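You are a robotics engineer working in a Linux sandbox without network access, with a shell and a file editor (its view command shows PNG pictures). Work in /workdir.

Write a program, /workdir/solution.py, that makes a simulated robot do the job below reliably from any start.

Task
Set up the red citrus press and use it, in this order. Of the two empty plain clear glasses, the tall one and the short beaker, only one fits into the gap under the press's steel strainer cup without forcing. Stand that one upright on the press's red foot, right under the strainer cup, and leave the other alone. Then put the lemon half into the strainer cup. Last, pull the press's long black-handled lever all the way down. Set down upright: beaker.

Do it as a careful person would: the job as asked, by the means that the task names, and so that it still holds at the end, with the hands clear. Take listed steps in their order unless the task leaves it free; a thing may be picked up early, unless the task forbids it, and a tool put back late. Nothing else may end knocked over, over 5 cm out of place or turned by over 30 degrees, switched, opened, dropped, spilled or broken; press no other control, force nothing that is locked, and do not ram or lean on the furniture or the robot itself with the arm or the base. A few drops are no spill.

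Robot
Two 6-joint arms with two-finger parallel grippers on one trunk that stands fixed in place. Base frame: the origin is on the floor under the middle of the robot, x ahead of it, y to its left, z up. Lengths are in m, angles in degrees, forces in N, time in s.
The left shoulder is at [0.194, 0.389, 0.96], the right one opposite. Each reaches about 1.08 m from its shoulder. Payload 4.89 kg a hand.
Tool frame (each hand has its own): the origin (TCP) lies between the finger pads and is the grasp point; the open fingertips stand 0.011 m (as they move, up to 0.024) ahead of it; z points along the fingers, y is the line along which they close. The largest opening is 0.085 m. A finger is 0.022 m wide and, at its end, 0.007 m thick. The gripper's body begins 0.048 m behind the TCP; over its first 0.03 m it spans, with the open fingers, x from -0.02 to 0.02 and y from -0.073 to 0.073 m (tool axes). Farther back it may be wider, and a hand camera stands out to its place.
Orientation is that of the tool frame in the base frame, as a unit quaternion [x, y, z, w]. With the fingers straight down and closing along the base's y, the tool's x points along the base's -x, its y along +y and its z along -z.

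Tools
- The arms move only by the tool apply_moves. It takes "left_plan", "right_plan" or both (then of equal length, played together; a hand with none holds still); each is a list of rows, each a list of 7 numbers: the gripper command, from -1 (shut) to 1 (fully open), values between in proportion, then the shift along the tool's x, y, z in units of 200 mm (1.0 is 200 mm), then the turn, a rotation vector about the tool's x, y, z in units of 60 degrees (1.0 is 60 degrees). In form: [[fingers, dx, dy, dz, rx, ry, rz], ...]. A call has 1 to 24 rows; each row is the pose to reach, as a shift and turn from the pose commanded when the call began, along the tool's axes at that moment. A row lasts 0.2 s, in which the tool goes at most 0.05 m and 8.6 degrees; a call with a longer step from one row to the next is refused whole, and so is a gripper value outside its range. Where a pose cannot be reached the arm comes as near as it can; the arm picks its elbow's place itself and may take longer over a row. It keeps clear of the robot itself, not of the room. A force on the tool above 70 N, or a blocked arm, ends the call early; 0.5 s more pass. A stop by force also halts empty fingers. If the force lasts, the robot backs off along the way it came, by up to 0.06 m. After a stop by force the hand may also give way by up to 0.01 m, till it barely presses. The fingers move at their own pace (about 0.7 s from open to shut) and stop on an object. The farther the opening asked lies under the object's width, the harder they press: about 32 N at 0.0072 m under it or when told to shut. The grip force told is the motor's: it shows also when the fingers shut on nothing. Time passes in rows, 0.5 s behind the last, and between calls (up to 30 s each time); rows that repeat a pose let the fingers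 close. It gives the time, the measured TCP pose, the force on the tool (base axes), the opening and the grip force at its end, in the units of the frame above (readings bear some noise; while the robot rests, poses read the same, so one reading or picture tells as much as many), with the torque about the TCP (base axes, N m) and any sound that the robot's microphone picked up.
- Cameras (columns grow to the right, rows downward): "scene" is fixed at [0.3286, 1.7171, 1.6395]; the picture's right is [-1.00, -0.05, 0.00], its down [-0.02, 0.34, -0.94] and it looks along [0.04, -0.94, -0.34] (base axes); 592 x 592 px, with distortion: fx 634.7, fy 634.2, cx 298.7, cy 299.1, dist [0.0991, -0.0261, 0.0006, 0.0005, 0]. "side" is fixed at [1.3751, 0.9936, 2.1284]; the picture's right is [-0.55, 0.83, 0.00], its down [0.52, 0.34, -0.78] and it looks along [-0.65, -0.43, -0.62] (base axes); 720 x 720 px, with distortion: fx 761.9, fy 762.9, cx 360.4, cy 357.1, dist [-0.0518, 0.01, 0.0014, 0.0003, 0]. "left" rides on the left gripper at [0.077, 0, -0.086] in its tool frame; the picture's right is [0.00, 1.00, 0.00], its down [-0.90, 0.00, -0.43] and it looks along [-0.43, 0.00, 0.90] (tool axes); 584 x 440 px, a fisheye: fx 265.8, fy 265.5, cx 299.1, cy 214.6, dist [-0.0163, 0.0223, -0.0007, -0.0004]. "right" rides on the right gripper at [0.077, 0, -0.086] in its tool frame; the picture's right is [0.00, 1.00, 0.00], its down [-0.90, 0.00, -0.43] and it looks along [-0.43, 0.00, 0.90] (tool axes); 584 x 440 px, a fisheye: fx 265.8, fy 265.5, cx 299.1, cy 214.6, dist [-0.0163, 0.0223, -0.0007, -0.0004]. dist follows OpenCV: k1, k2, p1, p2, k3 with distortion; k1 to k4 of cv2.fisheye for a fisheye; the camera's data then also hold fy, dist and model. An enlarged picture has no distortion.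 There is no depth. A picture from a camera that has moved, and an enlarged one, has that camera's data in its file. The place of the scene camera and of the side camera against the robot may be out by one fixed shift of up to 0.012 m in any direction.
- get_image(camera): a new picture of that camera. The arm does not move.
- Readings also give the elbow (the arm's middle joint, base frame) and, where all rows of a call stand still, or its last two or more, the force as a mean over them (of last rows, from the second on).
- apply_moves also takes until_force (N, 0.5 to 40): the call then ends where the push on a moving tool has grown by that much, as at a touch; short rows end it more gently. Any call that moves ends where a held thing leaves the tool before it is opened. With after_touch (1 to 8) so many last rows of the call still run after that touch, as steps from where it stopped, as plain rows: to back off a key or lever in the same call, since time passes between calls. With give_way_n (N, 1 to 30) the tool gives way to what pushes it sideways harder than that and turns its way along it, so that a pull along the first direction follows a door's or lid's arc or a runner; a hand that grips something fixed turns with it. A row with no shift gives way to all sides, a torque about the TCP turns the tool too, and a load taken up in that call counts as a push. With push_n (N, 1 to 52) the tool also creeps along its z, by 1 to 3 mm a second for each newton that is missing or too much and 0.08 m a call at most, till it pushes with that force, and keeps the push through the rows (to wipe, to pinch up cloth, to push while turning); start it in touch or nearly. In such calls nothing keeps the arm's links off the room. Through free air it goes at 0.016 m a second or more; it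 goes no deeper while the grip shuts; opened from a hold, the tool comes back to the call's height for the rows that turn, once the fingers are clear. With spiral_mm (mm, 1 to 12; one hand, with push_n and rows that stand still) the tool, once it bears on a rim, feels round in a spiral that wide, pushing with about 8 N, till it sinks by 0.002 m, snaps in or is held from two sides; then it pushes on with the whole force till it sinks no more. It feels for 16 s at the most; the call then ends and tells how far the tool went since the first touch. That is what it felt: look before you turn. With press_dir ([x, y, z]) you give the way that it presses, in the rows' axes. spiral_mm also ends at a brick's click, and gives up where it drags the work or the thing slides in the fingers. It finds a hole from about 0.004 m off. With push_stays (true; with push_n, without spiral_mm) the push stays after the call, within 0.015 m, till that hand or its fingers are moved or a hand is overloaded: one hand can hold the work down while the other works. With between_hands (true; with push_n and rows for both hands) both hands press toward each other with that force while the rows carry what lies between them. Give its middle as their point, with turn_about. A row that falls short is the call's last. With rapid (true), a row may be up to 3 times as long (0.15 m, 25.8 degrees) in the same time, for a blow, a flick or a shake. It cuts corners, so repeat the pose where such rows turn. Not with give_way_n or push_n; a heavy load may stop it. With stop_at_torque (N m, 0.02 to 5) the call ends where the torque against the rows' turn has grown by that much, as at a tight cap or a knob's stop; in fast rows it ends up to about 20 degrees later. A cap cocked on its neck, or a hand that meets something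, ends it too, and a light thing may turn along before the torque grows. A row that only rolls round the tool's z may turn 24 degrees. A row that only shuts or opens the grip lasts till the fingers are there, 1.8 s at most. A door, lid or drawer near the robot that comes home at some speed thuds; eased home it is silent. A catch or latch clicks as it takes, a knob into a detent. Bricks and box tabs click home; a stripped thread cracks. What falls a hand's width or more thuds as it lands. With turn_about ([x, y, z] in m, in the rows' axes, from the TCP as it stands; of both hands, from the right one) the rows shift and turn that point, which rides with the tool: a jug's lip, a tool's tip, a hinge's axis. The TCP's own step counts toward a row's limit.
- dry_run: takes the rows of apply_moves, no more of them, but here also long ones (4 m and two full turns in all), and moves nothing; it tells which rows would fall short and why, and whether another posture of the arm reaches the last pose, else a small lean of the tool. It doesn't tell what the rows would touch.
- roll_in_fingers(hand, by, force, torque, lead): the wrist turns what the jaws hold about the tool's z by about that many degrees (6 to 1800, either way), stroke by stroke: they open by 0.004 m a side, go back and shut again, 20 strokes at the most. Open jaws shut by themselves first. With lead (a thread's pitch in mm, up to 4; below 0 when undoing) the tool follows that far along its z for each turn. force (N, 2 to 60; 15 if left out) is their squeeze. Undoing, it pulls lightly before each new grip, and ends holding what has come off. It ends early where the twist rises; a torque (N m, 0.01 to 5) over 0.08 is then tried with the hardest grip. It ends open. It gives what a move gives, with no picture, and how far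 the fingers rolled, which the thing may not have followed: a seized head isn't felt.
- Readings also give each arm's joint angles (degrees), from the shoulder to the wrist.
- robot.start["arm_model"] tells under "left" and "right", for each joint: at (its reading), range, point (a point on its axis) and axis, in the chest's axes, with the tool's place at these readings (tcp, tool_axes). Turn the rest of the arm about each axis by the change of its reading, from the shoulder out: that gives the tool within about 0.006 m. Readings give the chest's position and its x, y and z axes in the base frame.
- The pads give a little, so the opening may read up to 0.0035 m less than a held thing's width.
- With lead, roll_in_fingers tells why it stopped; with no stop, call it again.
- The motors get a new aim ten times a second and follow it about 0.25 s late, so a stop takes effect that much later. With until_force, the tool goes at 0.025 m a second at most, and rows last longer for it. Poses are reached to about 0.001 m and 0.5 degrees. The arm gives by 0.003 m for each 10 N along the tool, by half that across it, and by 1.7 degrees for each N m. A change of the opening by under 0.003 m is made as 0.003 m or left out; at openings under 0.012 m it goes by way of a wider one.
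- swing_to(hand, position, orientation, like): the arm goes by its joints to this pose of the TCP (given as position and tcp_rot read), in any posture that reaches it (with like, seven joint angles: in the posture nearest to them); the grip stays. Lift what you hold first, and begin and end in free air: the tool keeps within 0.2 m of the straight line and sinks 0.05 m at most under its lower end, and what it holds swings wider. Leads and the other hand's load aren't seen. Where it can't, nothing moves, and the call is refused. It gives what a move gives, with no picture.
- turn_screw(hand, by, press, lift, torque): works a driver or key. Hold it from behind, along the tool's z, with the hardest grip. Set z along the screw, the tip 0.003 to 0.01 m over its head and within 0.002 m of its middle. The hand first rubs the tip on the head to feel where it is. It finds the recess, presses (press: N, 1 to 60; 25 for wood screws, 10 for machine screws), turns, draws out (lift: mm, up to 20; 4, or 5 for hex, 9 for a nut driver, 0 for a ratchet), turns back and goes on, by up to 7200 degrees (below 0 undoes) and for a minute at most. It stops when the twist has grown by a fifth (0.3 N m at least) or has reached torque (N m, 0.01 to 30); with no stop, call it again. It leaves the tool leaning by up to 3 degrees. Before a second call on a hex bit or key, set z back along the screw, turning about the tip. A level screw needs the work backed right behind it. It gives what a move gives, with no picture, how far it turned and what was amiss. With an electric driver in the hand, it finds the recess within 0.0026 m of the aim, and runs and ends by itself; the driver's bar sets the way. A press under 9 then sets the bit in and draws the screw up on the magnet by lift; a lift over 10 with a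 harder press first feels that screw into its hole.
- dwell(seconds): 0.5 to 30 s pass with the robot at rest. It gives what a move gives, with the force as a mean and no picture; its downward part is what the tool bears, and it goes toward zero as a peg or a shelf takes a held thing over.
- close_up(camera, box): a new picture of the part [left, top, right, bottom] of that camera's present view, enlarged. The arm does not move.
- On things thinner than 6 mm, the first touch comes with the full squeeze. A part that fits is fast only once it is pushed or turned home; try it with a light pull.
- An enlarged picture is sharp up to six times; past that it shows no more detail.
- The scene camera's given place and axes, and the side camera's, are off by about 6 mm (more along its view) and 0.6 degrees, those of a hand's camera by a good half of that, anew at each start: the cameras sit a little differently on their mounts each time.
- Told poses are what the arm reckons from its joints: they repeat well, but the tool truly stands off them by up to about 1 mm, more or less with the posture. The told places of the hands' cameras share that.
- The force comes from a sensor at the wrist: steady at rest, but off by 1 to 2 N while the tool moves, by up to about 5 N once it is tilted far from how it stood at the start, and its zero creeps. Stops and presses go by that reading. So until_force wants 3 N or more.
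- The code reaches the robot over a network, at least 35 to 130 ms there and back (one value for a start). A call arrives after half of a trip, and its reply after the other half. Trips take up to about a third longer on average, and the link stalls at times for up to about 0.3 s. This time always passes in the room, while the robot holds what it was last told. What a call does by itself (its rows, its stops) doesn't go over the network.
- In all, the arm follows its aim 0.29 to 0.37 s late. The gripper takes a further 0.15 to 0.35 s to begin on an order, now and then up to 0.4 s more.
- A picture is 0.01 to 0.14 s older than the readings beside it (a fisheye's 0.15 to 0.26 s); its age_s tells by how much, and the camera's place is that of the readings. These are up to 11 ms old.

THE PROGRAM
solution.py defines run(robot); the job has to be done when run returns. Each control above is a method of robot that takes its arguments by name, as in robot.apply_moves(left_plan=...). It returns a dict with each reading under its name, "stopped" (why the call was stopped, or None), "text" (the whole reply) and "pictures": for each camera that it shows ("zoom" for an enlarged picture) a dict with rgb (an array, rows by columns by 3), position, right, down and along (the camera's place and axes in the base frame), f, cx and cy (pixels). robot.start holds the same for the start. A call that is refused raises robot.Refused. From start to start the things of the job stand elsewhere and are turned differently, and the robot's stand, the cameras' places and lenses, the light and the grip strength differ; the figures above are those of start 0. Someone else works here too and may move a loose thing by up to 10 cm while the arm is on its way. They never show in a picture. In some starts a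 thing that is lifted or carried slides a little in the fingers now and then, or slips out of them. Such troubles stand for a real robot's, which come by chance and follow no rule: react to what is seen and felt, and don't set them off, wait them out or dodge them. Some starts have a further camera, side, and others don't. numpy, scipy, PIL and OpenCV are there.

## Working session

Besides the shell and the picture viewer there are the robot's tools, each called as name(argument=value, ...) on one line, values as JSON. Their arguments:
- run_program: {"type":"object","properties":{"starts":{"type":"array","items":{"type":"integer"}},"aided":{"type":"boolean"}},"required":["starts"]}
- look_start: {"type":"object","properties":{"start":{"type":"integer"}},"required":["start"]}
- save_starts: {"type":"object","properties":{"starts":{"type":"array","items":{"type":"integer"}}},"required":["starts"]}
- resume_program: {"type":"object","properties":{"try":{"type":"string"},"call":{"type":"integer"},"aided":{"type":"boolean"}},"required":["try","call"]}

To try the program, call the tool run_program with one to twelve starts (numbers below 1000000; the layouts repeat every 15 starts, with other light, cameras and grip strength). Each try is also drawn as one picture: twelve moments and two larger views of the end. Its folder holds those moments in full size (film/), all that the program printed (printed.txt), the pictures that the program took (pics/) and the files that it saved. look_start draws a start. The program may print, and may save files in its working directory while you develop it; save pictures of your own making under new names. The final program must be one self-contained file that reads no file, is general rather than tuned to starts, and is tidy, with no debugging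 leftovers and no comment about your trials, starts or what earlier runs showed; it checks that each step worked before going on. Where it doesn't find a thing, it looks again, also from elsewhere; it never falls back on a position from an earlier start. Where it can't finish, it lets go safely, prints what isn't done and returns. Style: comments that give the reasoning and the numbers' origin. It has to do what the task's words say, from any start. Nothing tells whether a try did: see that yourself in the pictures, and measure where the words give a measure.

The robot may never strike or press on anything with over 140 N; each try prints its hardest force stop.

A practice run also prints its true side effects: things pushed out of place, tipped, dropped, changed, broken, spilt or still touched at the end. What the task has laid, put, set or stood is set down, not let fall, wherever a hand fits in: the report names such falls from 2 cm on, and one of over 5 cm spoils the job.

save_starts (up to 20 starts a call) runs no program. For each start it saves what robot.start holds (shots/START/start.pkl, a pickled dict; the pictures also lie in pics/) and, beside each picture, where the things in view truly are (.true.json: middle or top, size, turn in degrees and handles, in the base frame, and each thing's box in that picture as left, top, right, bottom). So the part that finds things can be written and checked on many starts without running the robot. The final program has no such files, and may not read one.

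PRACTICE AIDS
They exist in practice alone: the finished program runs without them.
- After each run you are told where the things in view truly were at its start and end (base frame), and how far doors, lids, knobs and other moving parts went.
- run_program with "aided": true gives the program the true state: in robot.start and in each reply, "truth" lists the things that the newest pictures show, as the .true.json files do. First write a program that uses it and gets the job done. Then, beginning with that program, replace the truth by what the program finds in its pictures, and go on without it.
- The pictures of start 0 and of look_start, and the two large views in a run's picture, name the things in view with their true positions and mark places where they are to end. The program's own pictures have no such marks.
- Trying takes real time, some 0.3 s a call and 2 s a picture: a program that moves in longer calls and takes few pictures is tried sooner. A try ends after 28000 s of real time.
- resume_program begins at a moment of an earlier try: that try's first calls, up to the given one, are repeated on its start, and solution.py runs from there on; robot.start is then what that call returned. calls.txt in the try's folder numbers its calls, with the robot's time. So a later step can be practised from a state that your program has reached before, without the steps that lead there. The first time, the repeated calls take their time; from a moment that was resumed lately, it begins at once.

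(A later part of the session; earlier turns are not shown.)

run_program(starts=[1000,1001,1002,1003,1004,1005,1006,1007])

```text
start 1000: the program ran to its end; ended at 181 s after 130 calls; force stops 0; side effects: none; picture: runs/041_start1000/film.png
truly, at the start (base frame, m): juice beaker middle [0.842, 0.185, 0.943], turned -130.0 degrees; foot of the press top [0.7, -0.04, 0.912], turned 0.0 degrees; lemon half middle [0.793, 0.375, 0.94], turned 145.0 degrees; press's strainer top [0.7, -0.04, 1.075], turned 0.0 degrees; press lever middle [0.7, -0.151, 1.298], turned to 100.0 degrees (shut 100.0, open 0.0); syrup pump middle [0.865, -0.051, 1.094], slid to -0.0 (shut 0.0, open 0.013)
truly, at the end (base frame, m): juice beaker middle [0.699, -0.04, 0.955], turned -131.0 degrees; foot of the press top [0.7, -0.04, 0.912], turned 0.0 degrees; lemon half middle [0.701, -0.039, 1.092], turned 145.0 degrees; press's strainer top [0.7, -0.04, 1.075], turned 0.0 degrees; press lever middle [0.7, -0.151, 1.298], turned to 100.0 degrees (shut 100.0, open 0.0); syrup pump middle [0.865, -0.051, 1.094], slid to -0.0 (shut 0.0, open 0.013)
truly, parts that move: press lever turns from 100 (shut) to 0 (open) degrees: 100 at the start, -0 to 100 on the way, 100 at the end; syrup pump slides from 0 (shut) to 13 (open) mm: -0 at the start, -0 to -0 on the way, -0 at the end; top bar drawer unit drawer slides from 0 (shut) to 475 (open) mm: 0 at the start, 0 to 0 on the way, 0 at the end; second bar drawer unit drawer slides from 0 (shut) to 475 (open) mm: 0 at the start, 0 to 0 on the way, 0 at the end
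Done: the beaker and the lemon half are in place, and the lever went all the way down.

start 1001: the program ran to its end; ended at 254 s after 173 calls; force stops 0; side effects: none; picture: runs/041_start1001/film.png
truly, at the start (base frame, m): juice beaker middle [0.866, 0.16, 0.943], turned -160.0 degrees; foot of the press top [0.65, -0.04, 0.912], turned 0.0 degrees; lemon half middle [0.835, 0.367, 0.94], turned 166.0 degrees; press's strainer top [0.65, -0.04, 1.075], turned 0.0 degrees; press lever middle [0.65, -0.151, 1.298], turned to 100.0 degrees (shut 100.0, open 0.0); wooden board middle [0.75, 0.343, 0.911], turned 3.0 degrees; syrup pump middle [0.815, -0.051, 1.094], slid to -0.0 (shut 0.0, open 0.013)
truly, at the end (base frame, m): juice beaker middle [0.649, -0.04, 0.955], turned -169.0 degrees; foot of the press top [0.65, -0.04, 0.912], turned 0.0 degrees; lemon half middle [0.65, -0.038, 1.092], turned 165.0 degrees; press's strainer top [0.65, -0.04, 1.075], turned 0.0 degrees; press lever middle [0.65, -0.151, 1.298], turned to 100.0 degrees (shut 100.0, open 0.0); syrup pump middle [0.815, -0.051, 1.094], slid to -0.0 (shut 0.0, open 0.013)
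truly, parts that move: press lever turns from 100 (shut) to 0 (open) degrees: 100 at the start, 0 to 100 on the way, 100 at the end; syrup pump slides from 0 (shut) to 13 (open) mm: -0 at the start, -0 to -0 on the way, -0 at the end; top bar drawer unit drawer slides from 0 (shut) to 475 (open) mm: 0 at the start, 0 to 0 on the way, 0 at the end; second bar drawer unit drawer slides from 0 (shut) to 475 (open) mm: 0 at the start, 0 to 0 on the way, 0 at the end
The beaker met something on its way.
The beaker is not where it was seen.
The beaker slid by 0.007 m in the fingers.
Done: the beaker and the lemon half are in place, and the lever went all the way down.

start 1002: the program ran to its end; ended at 207 s after 157 calls; force stops 0; side effects: none; picture: runs/041_start1002/film.png
truly, at the start (base frame, m): juice beaker middle [0.699, 0.211, 0.943], turned 93.0 degrees; foot of the press top [0.7, -0.04, 0.912], turned 0.0 degrees; lemon half middle [0.752, 0.332, 0.94], turned 164.0 degrees; press's strainer top [0.7, -0.04, 1.075], turned 0.0 degrees; press lever middle [0.7, -0.151, 1.298], turned to 100.0 degrees (shut 100.0, open 0.0); wooden board middle [0.688, 0.385, 0.911], turned 3.0 degrees; syrup pump middle [0.865, -0.051, 1.094], slid to -0.0 (shut 0.0, open 0.013)
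truly, at the end (base frame, m): juice beaker middle [0.701, -0.04, 0.955], turned 84.0 degrees; foot of the press top [0.7, -0.04, 0.912], turned 0.0 degrees; lemon half middle [0.701, -0.038, 1.092], turned 164.0 degrees; press's strainer top [0.7, -0.04, 1.075], turned 0.0 degrees; press lever middle [0.7, -0.151, 1.298], turned to 100.0 degrees (shut 100.0, open 0.0); syrup pump middle [0.865, -0.051, 1.094], slid to -0.0 (shut 0.0, open 0.013)
truly, parts that move: press lever turns from 100 (shut) to 0 (open) degrees: 100 at the start, -0 to 100 on the way, 100 at the end; syrup pump slides from 0 (shut) to 13 (open) mm: -0 at the start, -0 to -0 on the way, -0 at the end
The beaker is not where it was seen.
Done: the beaker and the lemon half are in place, and the lever went all the way down.

start 1003: the program ran to its end; ended at 176 s after 128 calls; force stops 0; side effects: none; picture: runs/041_start1003/film.png
truly, at the start (base frame, m): juice beaker middle [0.684, 0.145, 0.943], turned -104.0 degrees; foot of the press top [0.7, -0.04, 0.912], turned 0.0 degrees; lemon half middle [0.764, 0.32, 0.94], turned 42.0 degrees; press's strainer top [0.7, -0.04, 1.075], turned 0.0 degrees; press lever middle [0.7, -0.151, 1.298], turned to 100.0 degrees (shut 100.0, open 0.0); wooden board middle [0.8, 0.329, 0.911], turned 3.0 degrees; syrup pump middle [0.865, -0.051, 1.094], slid to -0.0 (shut 0.0, open 0.013)
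truly, at the end (base frame, m): juice beaker middle [0.7, -0.04, 0.955], turned -105.0 degrees; foot of the press top [0.7, -0.04, 0.912], turned 0.0 degrees; lemon half middle [0.701, -0.038, 1.092], turned 42.0 degrees; press's strainer top [0.7, -0.04, 1.075], turned 0.0 degrees; press lever middle [0.7, -0.151, 1.298], turned to 100.0 degrees (shut 100.0, open 0.0); syrup pump middle [0.865, -0.051, 1.094], slid to -0.0 (shut 0.0, open 0.013)
truly, parts that move: press lever turns from 100 (shut) to 0 (open) degrees: 100 at the start, -0 to 100 on the way, 100 at the end; syrup pump slides from 0 (shut) to 13 (open) mm: -0 at the start, -0 to -0 on the way, -0 at the end
Done: the beaker and the lemon half are in place, and the lever went all the way down.

start 1004: the program ran to its end; ended at 212 s after 156 calls; force stops 0; side effects: none; picture: runs/041_start1004/film.png
truly, at the start (base frame, m): juice beaker middle [0.926, 0.075, 0.943], turned 139.0 degrees; foot of the press top [0.7, -0.09, 0.912], turned 0.0 degrees; lemon half middle [0.784, 0.232, 0.94], turned -53.0 degrees; press's strainer top [0.7, -0.09, 1.075], turned 0.0 degrees; press lever middle [0.7, -0.201, 1.298], turned to 100.0 degrees (shut 100.0, open 0.0); syrup pump middle [0.865, -0.101, 1.094], slid to -0.0 (shut 0.0, open 0.013); wooden board middle [0.8, 0.249, 0.911], turned 3.0 degrees
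truly, at the end (base frame, m): juice beaker middle [0.702, -0.091, 0.955], turned 137.0 degrees; foot of the press top [0.7, -0.09, 0.912], turned 0.0 degrees; lemon half middle [0.7, -0.089, 1.092], turned -53.0 degrees; press's strainer top [0.7, -0.09, 1.075], turned 0.0 degrees; press lever middle [0.7, -0.201, 1.298], turned to 100.0 degrees (shut 100.0, open 0.0); syrup pump middle [0.865, -0.101, 1.094], slid to -0.0 (shut 0.0, open 0.013)
truly, parts that move: press lever turns from 100 (shut) to 0 (open) degrees: 100 at the start, 0 to 100 on the way, 100 at the end; syrup pump slides from 0 (shut) to 13 (open) mm: -0 at the start, -0 to -0 on the way, -0 at the end
The beaker is not where it was seen.
Done: the beaker and the lemon half are in place, and the lever went all the way down.

start 1005: the program ran to its end; ended at 225 s after 169 calls; force stops 0; side effects: none; picture: runs/041_start1005/film.png
truly, at the start (base frame, m): juice beaker middle [0.513, 0.641, 0.943], turned 67.0 degrees; foot of the press top [0.488, 0.502, 0.912], turned 45.0 degrees; lemon half middle [0.305, 0.84, 0.94], turned 22.0 degrees; press's strainer top [0.488, 0.502, 1.075], turned 45.0 degrees; press lever middle [0.566, 0.424, 1.298], turned to 100.0 degrees (shut 100.0, open 0.0)
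truly, at the end (base frame, m): juice beaker middle [0.488, 0.502, 0.955], turned 67.0 degrees; foot of the press top [0.488, 0.502, 0.912], turned 45.0 degrees; lemon half middle [0.488, 0.504, 1.092], turned 22.0 degrees; press's strainer top [0.488, 0.502, 1.075], turned 45.0 degrees; press lever middle [0.566, 0.424, 1.298], turned to 100.0 degrees (shut 100.0, open 0.0)
truly, parts that move: press lever turns from 100 (shut) to 0 (open) degrees: 100 at the start, 0 to 100 on the way, 100 at the end; syrup pump slides from 0 (shut) to 13 (open) mm: -0 at the start, -0 to -0 on the way, -0 at the end
The lemon half slipped out of the fingers.
Done: the beaker and the lemon half are in place, and the lever went all the way down.

start 1006: the program ran to its end; ended at 181 s after 129 calls; force stops 0; side effects: none; picture: runs/041_start1006/film.png
truly, at the start (base frame, m): juice beaker middle [0.662, 0.078, 0.943], turned 159.0 degrees; foot of the press top [0.7, -0.09, 0.912], turned 0.0 degrees; lemon half middle [0.893, 0.403, 0.94], turned 91.0 degrees; press's strainer top [0.7, -0.09, 1.075], turned 0.0 degrees; press lever middle [0.7, -0.201, 1.298], turned to 100.0 degrees (shut 100.0, open 0.0); syrup pump middle [0.865, -0.101, 1.094], slid to -0.0 (shut 0.0, open 0.013)
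truly, at the end (base frame, m): juice beaker middle [0.7, -0.09, 0.955], turned 158.0 degrees; foot of the press top [0.7, -0.09, 0.912], turned 0.0 degrees; lemon half middle [0.701, -0.089, 1.093], turned 91.0 degrees; press's strainer top [0.7, -0.09, 1.075], turned 0.0 degrees; press lever middle [0.7, -0.201, 1.298], turned to 100.0 degrees (shut 100.0, open 0.0); syrup pump middle [0.865, -0.101, 1.094], slid to -0.0 (shut 0.0, open 0.013)
truly, parts that move: press lever turns from 100 (shut) to 0 (open) degrees: 100 at the start, -0 to 100 on the way, 100 at the end; syrup pump slides from 0 (shut) to 13 (open) mm: -0 at the start, -0 to -0 on the way, -0 at the end; top bar drawer unit drawer slides from 0 (shut) to 475 (open) mm: 0 at the start, 0 to 0 on the way, 0 at the end; second bar drawer unit drawer slides from 0 (shut) to 475 (open) mm: 0 at the start, 0 to 0 on the way, 0 at the end
Done: the beaker and the lemon half are in place, and the lever went all the way down.

start 1007: the program ran to its end; ended at 178 s after 128 calls; force stops 0; side effects: none; picture: runs/041_start1007/film.png
truly, at the start (base frame, m): juice beaker middle [0.829, 0.139, 0.943], turned 98.0 degrees; foot of the press top [0.65, 0.01, 0.912], turned 0.0 degrees; lemon half middle [0.75, 0.398, 0.94], turned -31.0 degrees; press's strainer top [0.65, 0.01, 1.075], turned 0.0 degrees; press lever middle [0.65, -0.101, 1.298], turned to 100.0 degrees (shut 100.0, open 0.0); wooden board middle [0.75, 0.398, 0.911], turned 3.0 degrees; syrup pump middle [0.815, -0.001, 1.094], slid to -0.0 (shut 0.0, open 0.013)
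truly, at the end (base frame, m): juice beaker middle [0.65, 0.01, 0.955], turned 99.0 degrees; foot of the press top [0.65, 0.01, 0.912], turned 0.0 degrees; lemon half middle [0.651, 0.01, 1.092], turned -31.0 degrees; press's strainer top [0.65, 0.01, 1.075], turned 0.0 degrees; press lever middle [0.65, -0.101, 1.298], turned to 100.0 degrees (shut 100.0, open 0.0); syrup pump middle [0.815, -0.001, 1.094], slid to -0.0 (shut 0.0, open 0.013)
truly, parts that move: press lever turns from 100 (shut) to 0 (open) degrees: 100 at the start, -0 to 100 on the way, 100 at the end; syrup pump slides from 0 (shut) to 13 (open) mm: -0 at the start, -0 to -0 on the way, -0 at the end
Done: the beaker and the lemon half are in place, and the lever went all the way down.
```

run_program(starts=[1008,1009,1010,1011,1012,1013,1014])

```text
start 1008: the program ran to its end; ended at 192 s after 137 calls; force stops 0; side effects: none; picture: runs/042_start1008/film.png
truly, at the start (base frame, m): juice beaker middle [0.748, 0.181, 0.943], turned -13.0 degrees; foot of the press top [0.65, 0.01, 0.912], turned 0.0 degrees; lemon half middle [0.88, 0.448, 0.94], turned 108.0 degrees; press's strainer top [0.65, 0.01, 1.075], turned 0.0 degrees; press lever middle [0.65, -0.101, 1.298], turned to 100.0 degrees (shut 100.0, open 0.0); syrup pump middle [0.815, -0.001, 1.094], slid to -0.0 (shut 0.0, open 0.013)
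truly, at the end (base frame, m): juice beaker middle [0.65, 0.01, 0.955], turned -14.0 degrees; foot of the press top [0.65, 0.01, 0.912], turned 0.0 degrees; lemon half middle [0.65, 0.012, 1.093], turned 109.0 degrees; press's strainer top [0.65, 0.01, 1.075], turned 0.0 degrees; press lever middle [0.65, -0.101, 1.298], turned to 100.0 degrees (shut 100.0, open 0.0); syrup pump middle [0.815, -0.001, 1.094], slid to -0.0 (shut 0.0, open 0.013)
truly, parts that move: press lever turns from 100 (shut) to 0 (open) degrees: 100 at the start, -0 to 100 on the way, 100 at the end; syrup pump slides from 0 (shut) to 13 (open) mm: -0 at the start, -0 to -0 on the way, -0 at the end
The beaker slid by 0.008 m in the fingers.
Done: the beaker and the lemon half are in place, and the lever went all the way down.

start 1009: the program ran to its end; ended at 180 s after 128 calls; force stops 0; side effects: none; picture: runs/042_start1009/film.png
truly, at the start (base frame, m): juice beaker middle [0.853, 0.213, 0.943], turned -144.0 degrees; foot of the press top [0.7, 0.01, 0.912], turned 0.0 degrees; lemon half middle [0.821, 0.374, 0.94], turned 14.0 degrees; press's strainer top [0.7, 0.01, 1.075], turned 0.0 degrees; press lever middle [0.7, -0.101, 1.298], turned to 100.0 degrees (shut 100.0, open 0.0)
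truly, at the end (base frame, m): juice beaker middle [0.701, 0.009, 0.955], turned -144.0 degrees; foot of the press top [0.7, 0.01, 0.912], turned 0.0 degrees; lemon half middle [0.7, 0.011, 1.092], turned 14.0 degrees; press's strainer top [0.7, 0.01, 1.075], turned 0.0 degrees; press lever middle [0.7, -0.101, 1.298], turned to 100.0 degrees (shut 100.0, open 0.0); syrup pump middle [0.865, -0.001, 1.094], slid to -0.0 (shut 0.0, open 0.013)
truly, parts that move: press lever turns from 100 (shut) to 0 (open) degrees: 100 at the start, -0 to 100 on the way, 100 at the end; syrup pump slides from 0 (shut) to 13 (open) mm: -0 at the start, -0 to -0 on the way, -0 at the end
Done: the beaker and the lemon half are in place, and the lever went all the way down.

start 1010: the program ran to its end; ended at 192 s after 147 calls; force stops 0; side effects: none; picture: runs/042_start1010/film.png
truly, at the start (base frame, m): juice beaker middle [0.852, 0.072, 0.943], turned 65.0 degrees; foot of the press top [0.7, -0.04, 0.912], turned 0.0 degrees; lemon half middle [0.786, 0.334, 0.94], turned -60.0 degrees; press's strainer top [0.7, -0.04, 1.075], turned 0.0 degrees; press lever middle [0.7, -0.151, 1.298], turned to 100.0 degrees (shut 100.0, open 0.0); syrup pump middle [0.865, -0.051, 1.094], slid to -0.0 (shut 0.0, open 0.013)
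truly, at the end (base frame, m): juice beaker middle [0.699, -0.04, 0.955], turned 65.0 degrees; foot of the press top [0.7, -0.04, 0.912], turned 0.0 degrees; lemon half middle [0.701, -0.037, 1.092], turned -60.0 degrees; press's strainer top [0.7, -0.04, 1.075], turned 0.0 degrees; press lever middle [0.7, -0.151, 1.298], turned to 100.0 degrees (shut 100.0, open 0.0); syrup pump middle [0.865, -0.051, 1.094], slid to -0.0 (shut 0.0, open 0.013)
truly, parts that move: press lever turns from 100 (shut) to 0 (open) degrees: 100 at the start, 0 to 100 on the way, 100 at the end; syrup pump slides from 0 (shut) to 13 (open) mm: -0 at the start, -0 to -0 on the way, -0 at the end
Done: the beaker and the lemon half are in place, and the lever went all the way down.

start 1011: the program ran to its end; ended at 191 s after 138 calls; force stops 0; side effects: none; picture: runs/042_start1011/film.png
truly, at the start (base frame, m): juice beaker middle [0.751, 0.088, 0.943], turned 46.0 degrees; foot of the press top [0.65, -0.04, 0.912], turned 0.0 degrees; lemon half middle [0.815, 0.242, 0.94], turned 67.0 degrees; press's strainer top [0.65, -0.04, 1.075], turned 0.0 degrees; press lever middle [0.65, -0.151, 1.298], turned to 100.0 degrees (shut 100.0, open 0.0); wooden board middle [0.75, 0.284, 0.911], turned 3.0 degrees; syrup pump middle [0.815, -0.051, 1.094], slid to -0.0 (shut 0.0, open 0.013)
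truly, at the end (base frame, m): juice beaker middle [0.651, -0.04, 0.955], turned 46.0 degrees; foot of the press top [0.65, -0.04, 0.912], turned 0.0 degrees; lemon half middle [0.651, -0.039, 1.092], turned 66.0 degrees; press's strainer top [0.65, -0.04, 1.075], turned 0.0 degrees; press lever middle [0.65, -0.151, 1.298], turned to 100.0 degrees (shut 100.0, open 0.0); syrup pump middle [0.815, -0.051, 1.094], slid to -0.0 (shut 0.0, open 0.013)
truly, parts that move: press lever turns from 100 (shut) to 0 (open) degrees: 100 at the start, -0 to 100 on the way, 100 at the end; syrup pump slides from 0 (shut) to 13 (open) mm: -0 at the start, -0 to -0 on the way, -0 at the end; second bar drawer unit drawer slides from 0 (shut) to 475 (open) mm: 0 at the start, 0 to 0 on the way, 0 at the end
Done: the beaker and the lemon half are in place, and the lever went all the way down.

start 1012: the program ran to its end; ended at 227 s after 165 calls; force stops 0; side effects: none; picture: runs/042_start1012/film.png
truly, at the start (base frame, m): juice beaker middle [0.363, 0.561, 0.943], turned 179.0 degrees; foot of the press top [0.523, 0.396, 0.912], turned 45.0 degrees; lemon half middle [0.286, 0.803, 0.94], turned 57.0 degrees; press's strainer top [0.523, 0.396, 1.075], turned 45.0 degrees; press lever middle [0.601, 0.318, 1.298], turned to 100.0 degrees (shut 100.0, open 0.0)
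truly, at the end (base frame, m): juice beaker middle [0.522, 0.395, 0.955], turned 179.0 degrees; foot of the press top [0.523, 0.396, 0.912], turned 45.0 degrees; lemon half middle [0.523, 0.396, 1.093], turned 57.0 degrees; press's strainer top [0.523, 0.396, 1.075], turned 45.0 degrees; press lever middle [0.601, 0.318, 1.298], turned to 100.0 degrees (shut 100.0, open 0.0); syrup pump middle [0.648, 0.505, 1.094], slid to -0.0 (shut 0.0, open 0.013)
truly, parts that move: press lever turns from 100 (shut) to 0 (open) degrees: 100 at the start, -0 to 100 on the way, 100 at the end; syrup pump slides from 0 (shut) to 13 (open) mm: -0 at the start, -0 to -0 on the way, -0 at the end
Done: the beaker and the lemon half are in place, and the lever went all the way down.

start 1013: the program ran to its end; ended at 199 s after 147 calls; force stops 0; side effects: none; picture: runs/042_start1013/film.png
truly, at the start (base frame, m): juice beaker middle [0.777, 0.04, 0.943], turned 10.0 degrees; foot of the press top [0.65, -0.09, 0.912], turned 0.0 degrees; lemon half middle [0.82, 0.355, 0.94], turned 73.0 degrees; press's strainer top [0.65, -0.09, 1.075], turned 0.0 degrees; press lever middle [0.65, -0.201, 1.298], turned to 100.0 degrees (shut 100.0, open 0.0); syrup pump middle [0.815, -0.101, 1.094], slid to -0.0 (shut 0.0, open 0.013); wooden board middle [0.75, 0.389, 0.911], turned 3.0 degrees; sugar syrup bottle middle [0.815, -0.12, 0.981], turned 180.0 degrees
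truly, at the end (base frame, m): juice beaker middle [0.651, -0.091, 0.955], turned 10.0 degrees; foot of the press top [0.65, -0.09, 0.912], turned 0.0 degrees; lemon half middle [0.651, -0.089, 1.092], turned 73.0 degrees; press's strainer top [0.65, -0.09, 1.075], turned 0.0 degrees; press lever middle [0.65, -0.201, 1.298], turned to 100.0 degrees (shut 100.0, open 0.0); syrup pump middle [0.815, -0.101, 1.094], slid to -0.0 (shut 0.0, open 0.013)
truly, parts that move: press lever turns from 100 (shut) to 0 (open) degrees: 100 at the start, -0 to 100 on the way, 100 at the end; syrup pump slides from 0 (shut) to 13 (open) mm: -0 at the start, -0 to -0 on the way, -0 at the end; top bar drawer unit drawer slides from 0 (shut) to 475 (open) mm: 0 at the start, 0 to 0 on the way, 0 at the end; second bar drawer unit drawer slides from 0 (shut) to 475 (open) mm: 0 at the start, 0 to 0 on the way, 0 at the end
Done: the beaker and the lemon half are in place, and the lever went all the way down.

start 1014: the program ran to its end; ended at 227 s after 174 calls; force stops 0; side effects: none; picture: runs/042_start1014/film.png
truly, at the start (base frame, m): juice beaker middle [0.809, 0.105, 0.943], turned -110.0 degrees; foot of the press top [0.7, -0.09, 0.912], turned 0.0 degrees; lemon half middle [1.031, 0.326, 0.94], turned -18.0 degrees; press's strainer top [0.7, -0.09, 1.075], turned 0.0 degrees; press lever middle [0.7, -0.201, 1.298], turned to 100.0 degrees (shut 100.0, open 0.0); syrup pump middle [0.865, -0.101, 1.094], slid to -0.0 (shut 0.0, open 0.013)
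truly, at the end (base frame, m): juice beaker middle [0.701, -0.091, 0.955], turned -110.0 degrees; foot of the press top [0.7, -0.09, 0.912], turned 0.0 degrees; lemon half middle [0.699, -0.089, 1.093], turned -9.0 degrees; press's strainer top [0.7, -0.09, 1.075], turned 0.0 degrees; press lever middle [0.7, -0.201, 1.298], turned to 100.0 degrees (shut 100.0, open 0.0); syrup pump middle [0.865, -0.101, 1.094], slid to -0.0 (shut 0.0, open 0.013)
truly, parts that move: press lever turns from 100 (shut) to 0 (open) degrees: 100 at the start, -0 to 100 on the way, 100 at the end; syrup pump slides from 0 (shut) to 13 (open) mm: -0 at the start, -0 to -0 on the way, -0 at the end; top bar drawer unit drawer slides from 0 (shut) to 475 (open) mm: 0 at the start, 0 to 0 on the way, 0 at the end; second bar drawer unit drawer slides from 0 (shut) to 475 (open) mm: 0 at the start, 0 to 0 on the way, 0 at the end
The lemon half slipped out of the fingers.
Done: the beaker and the lemon half are in place, and the lever went all the way down.
```

View /workdir/runs/041_start1005/film.png

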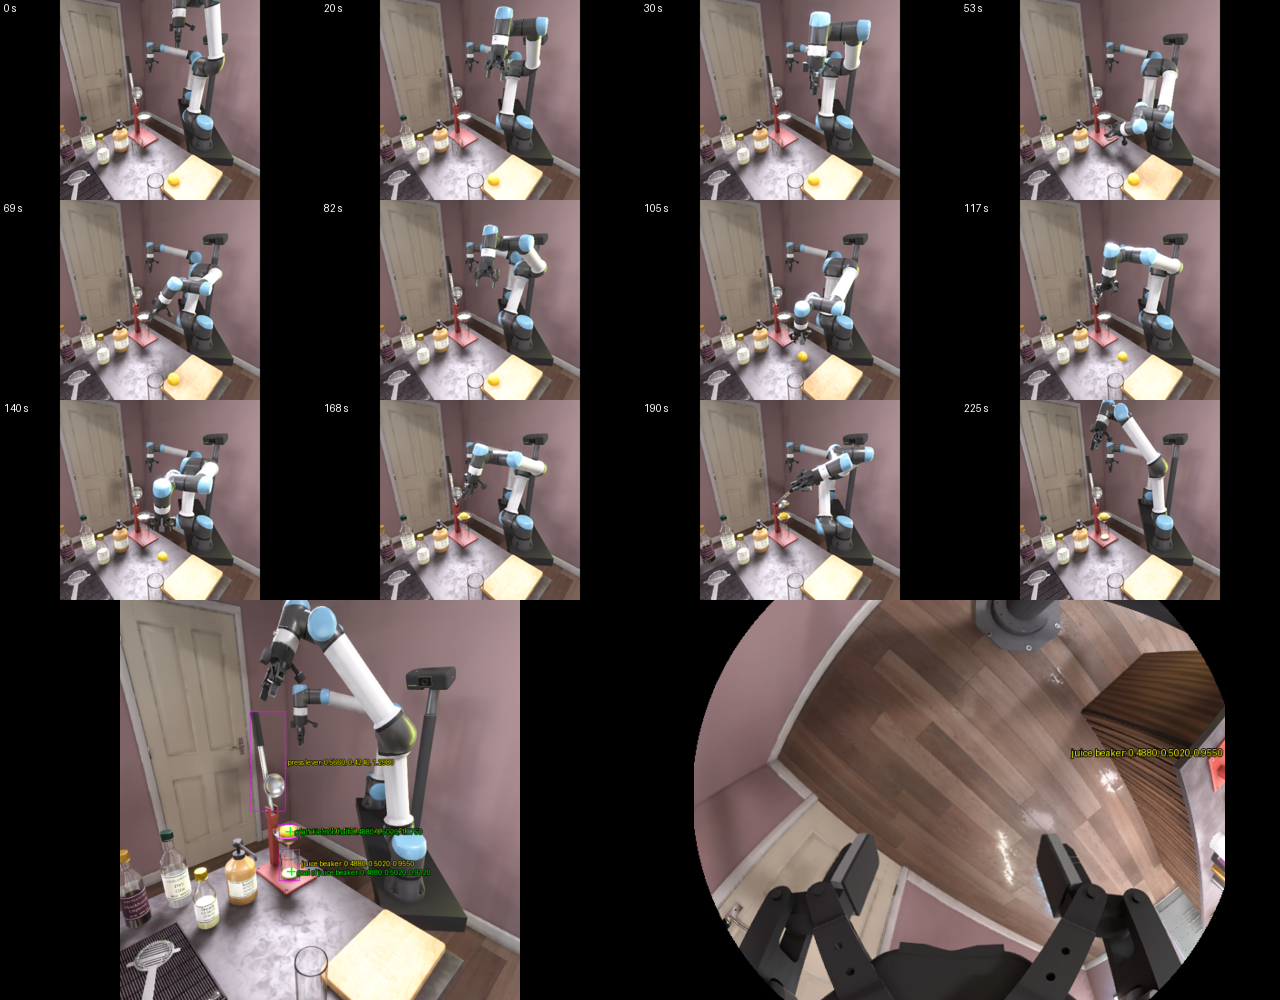

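```bash
cd /workdir; ls runs/041_start1001; sed -n 36,75p runs/041_start1001/calls.txt | cut -c1-260; md5sum solution.py
```

```text
calls.txt
film
film.png
pics
printed.txt
solution.py
36 30.9 s close_up
37 31.1 s close_up
38 36.4 s apply_moves
39 37.5 s dwell
40 37.6 s get_image
41 38.0 s close_up
42 38.1 s close_up
43 38.3 s close_up
44 38.4 s close_up
45 38.5 s close_up
46 38.7 s close_up
47 45.6 s apply_moves
48 45.8 s dry_run
49 47.5 s apply_moves
50 48.6 s dwell
51 48.8 s get_image
52 48.9 s close_up
53 53.0 s apply_moves
54 54.6 s apply_moves
55 55.7 s apply_moves
56 60.5 s apply_moves
57 61.6 s apply_moves
58 63.4 s apply_moves
59 65.0 s dwell
60 66.1 s apply_moves
61 67.7 s apply_moves
62 69.1 s apply_moves
63 72.7 s apply_moves
64 79.5 s apply_moves
65 79.7 s dry_run
66 81.5 s apply_moves
67 82.6 s dwell
68 82.7 s get_image
69 82.9 s close_up
70 84.4 s apply_moves
71 86.6 s apply_moves
72 86.7 s dry_run
73 88.5 s apply_moves
74 89.6 s dwell
75 89.8 s get_image
db80c51d79550ddc656c34a4c0bd6a95  solution.py
```

View /workdir/runs/042_start1014/film.png

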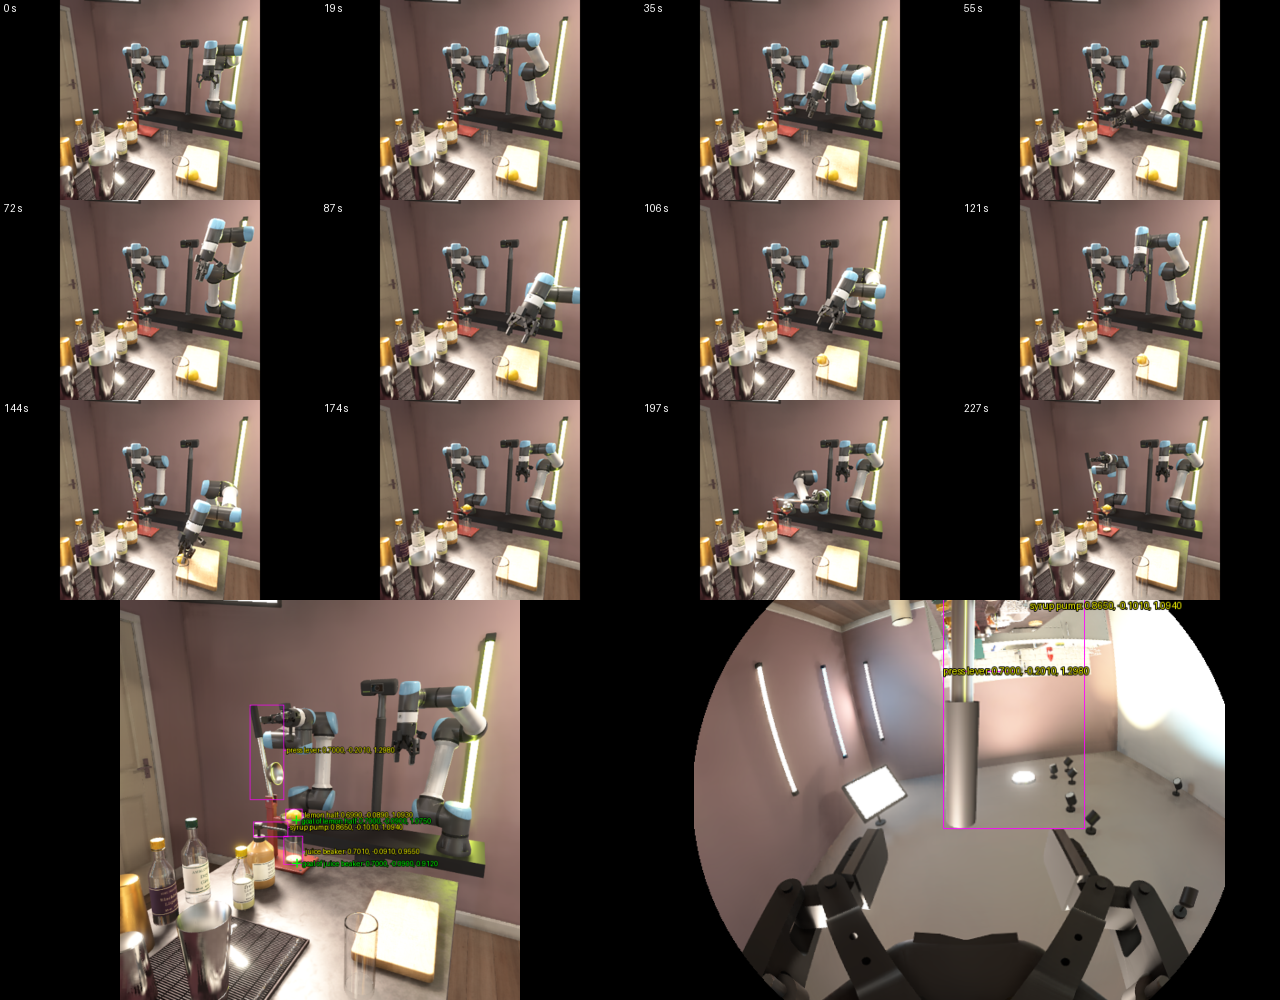

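View /workdir/runs/041_start1001/film.png

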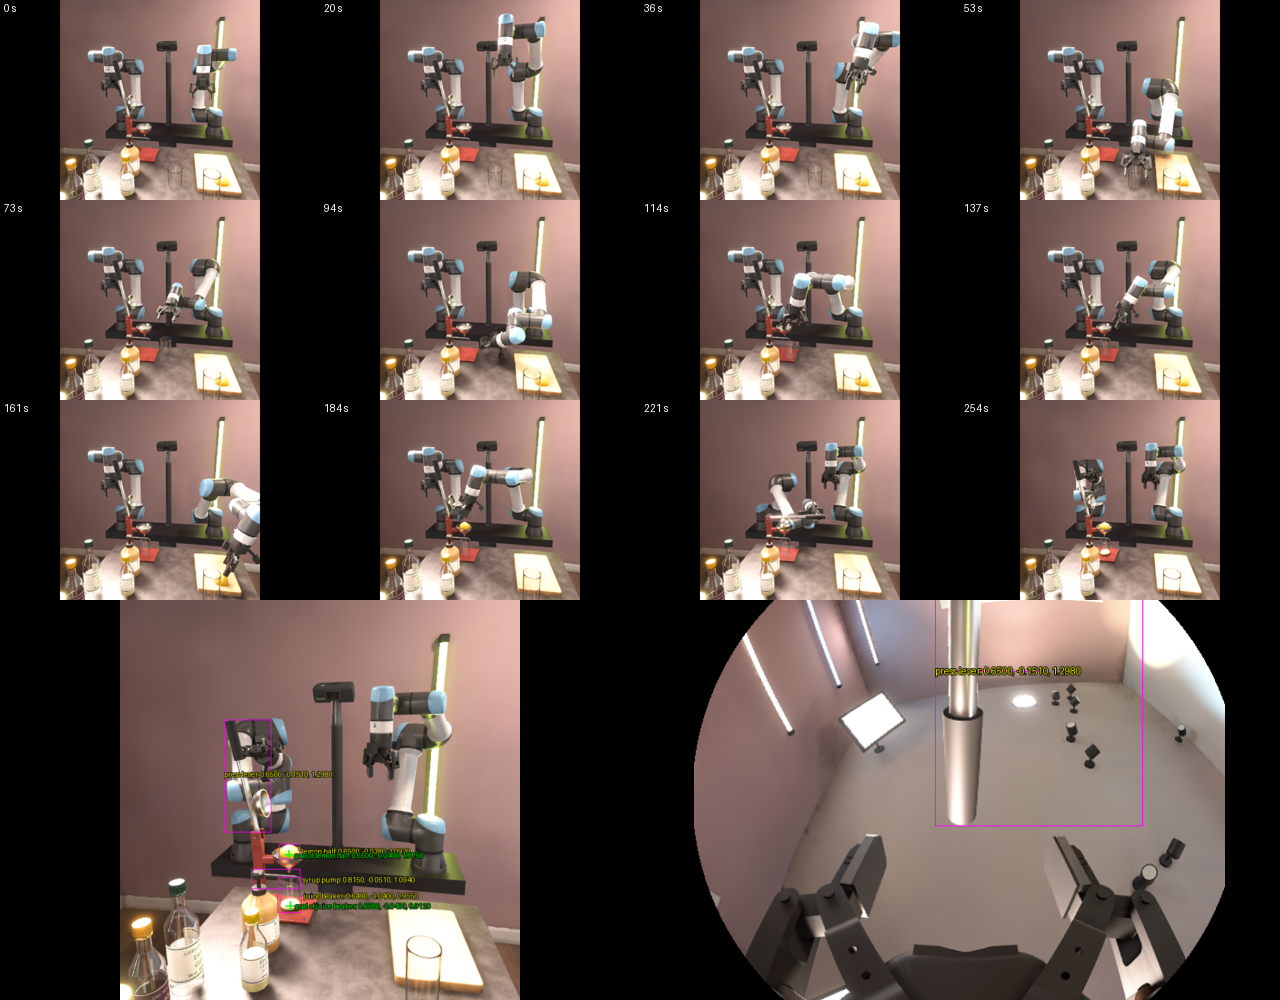

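```bash
cd /workdir; cp solution.py old/solution_ok_15of15.py; cp devsol.py solution.py
```

```text
(no output)
```

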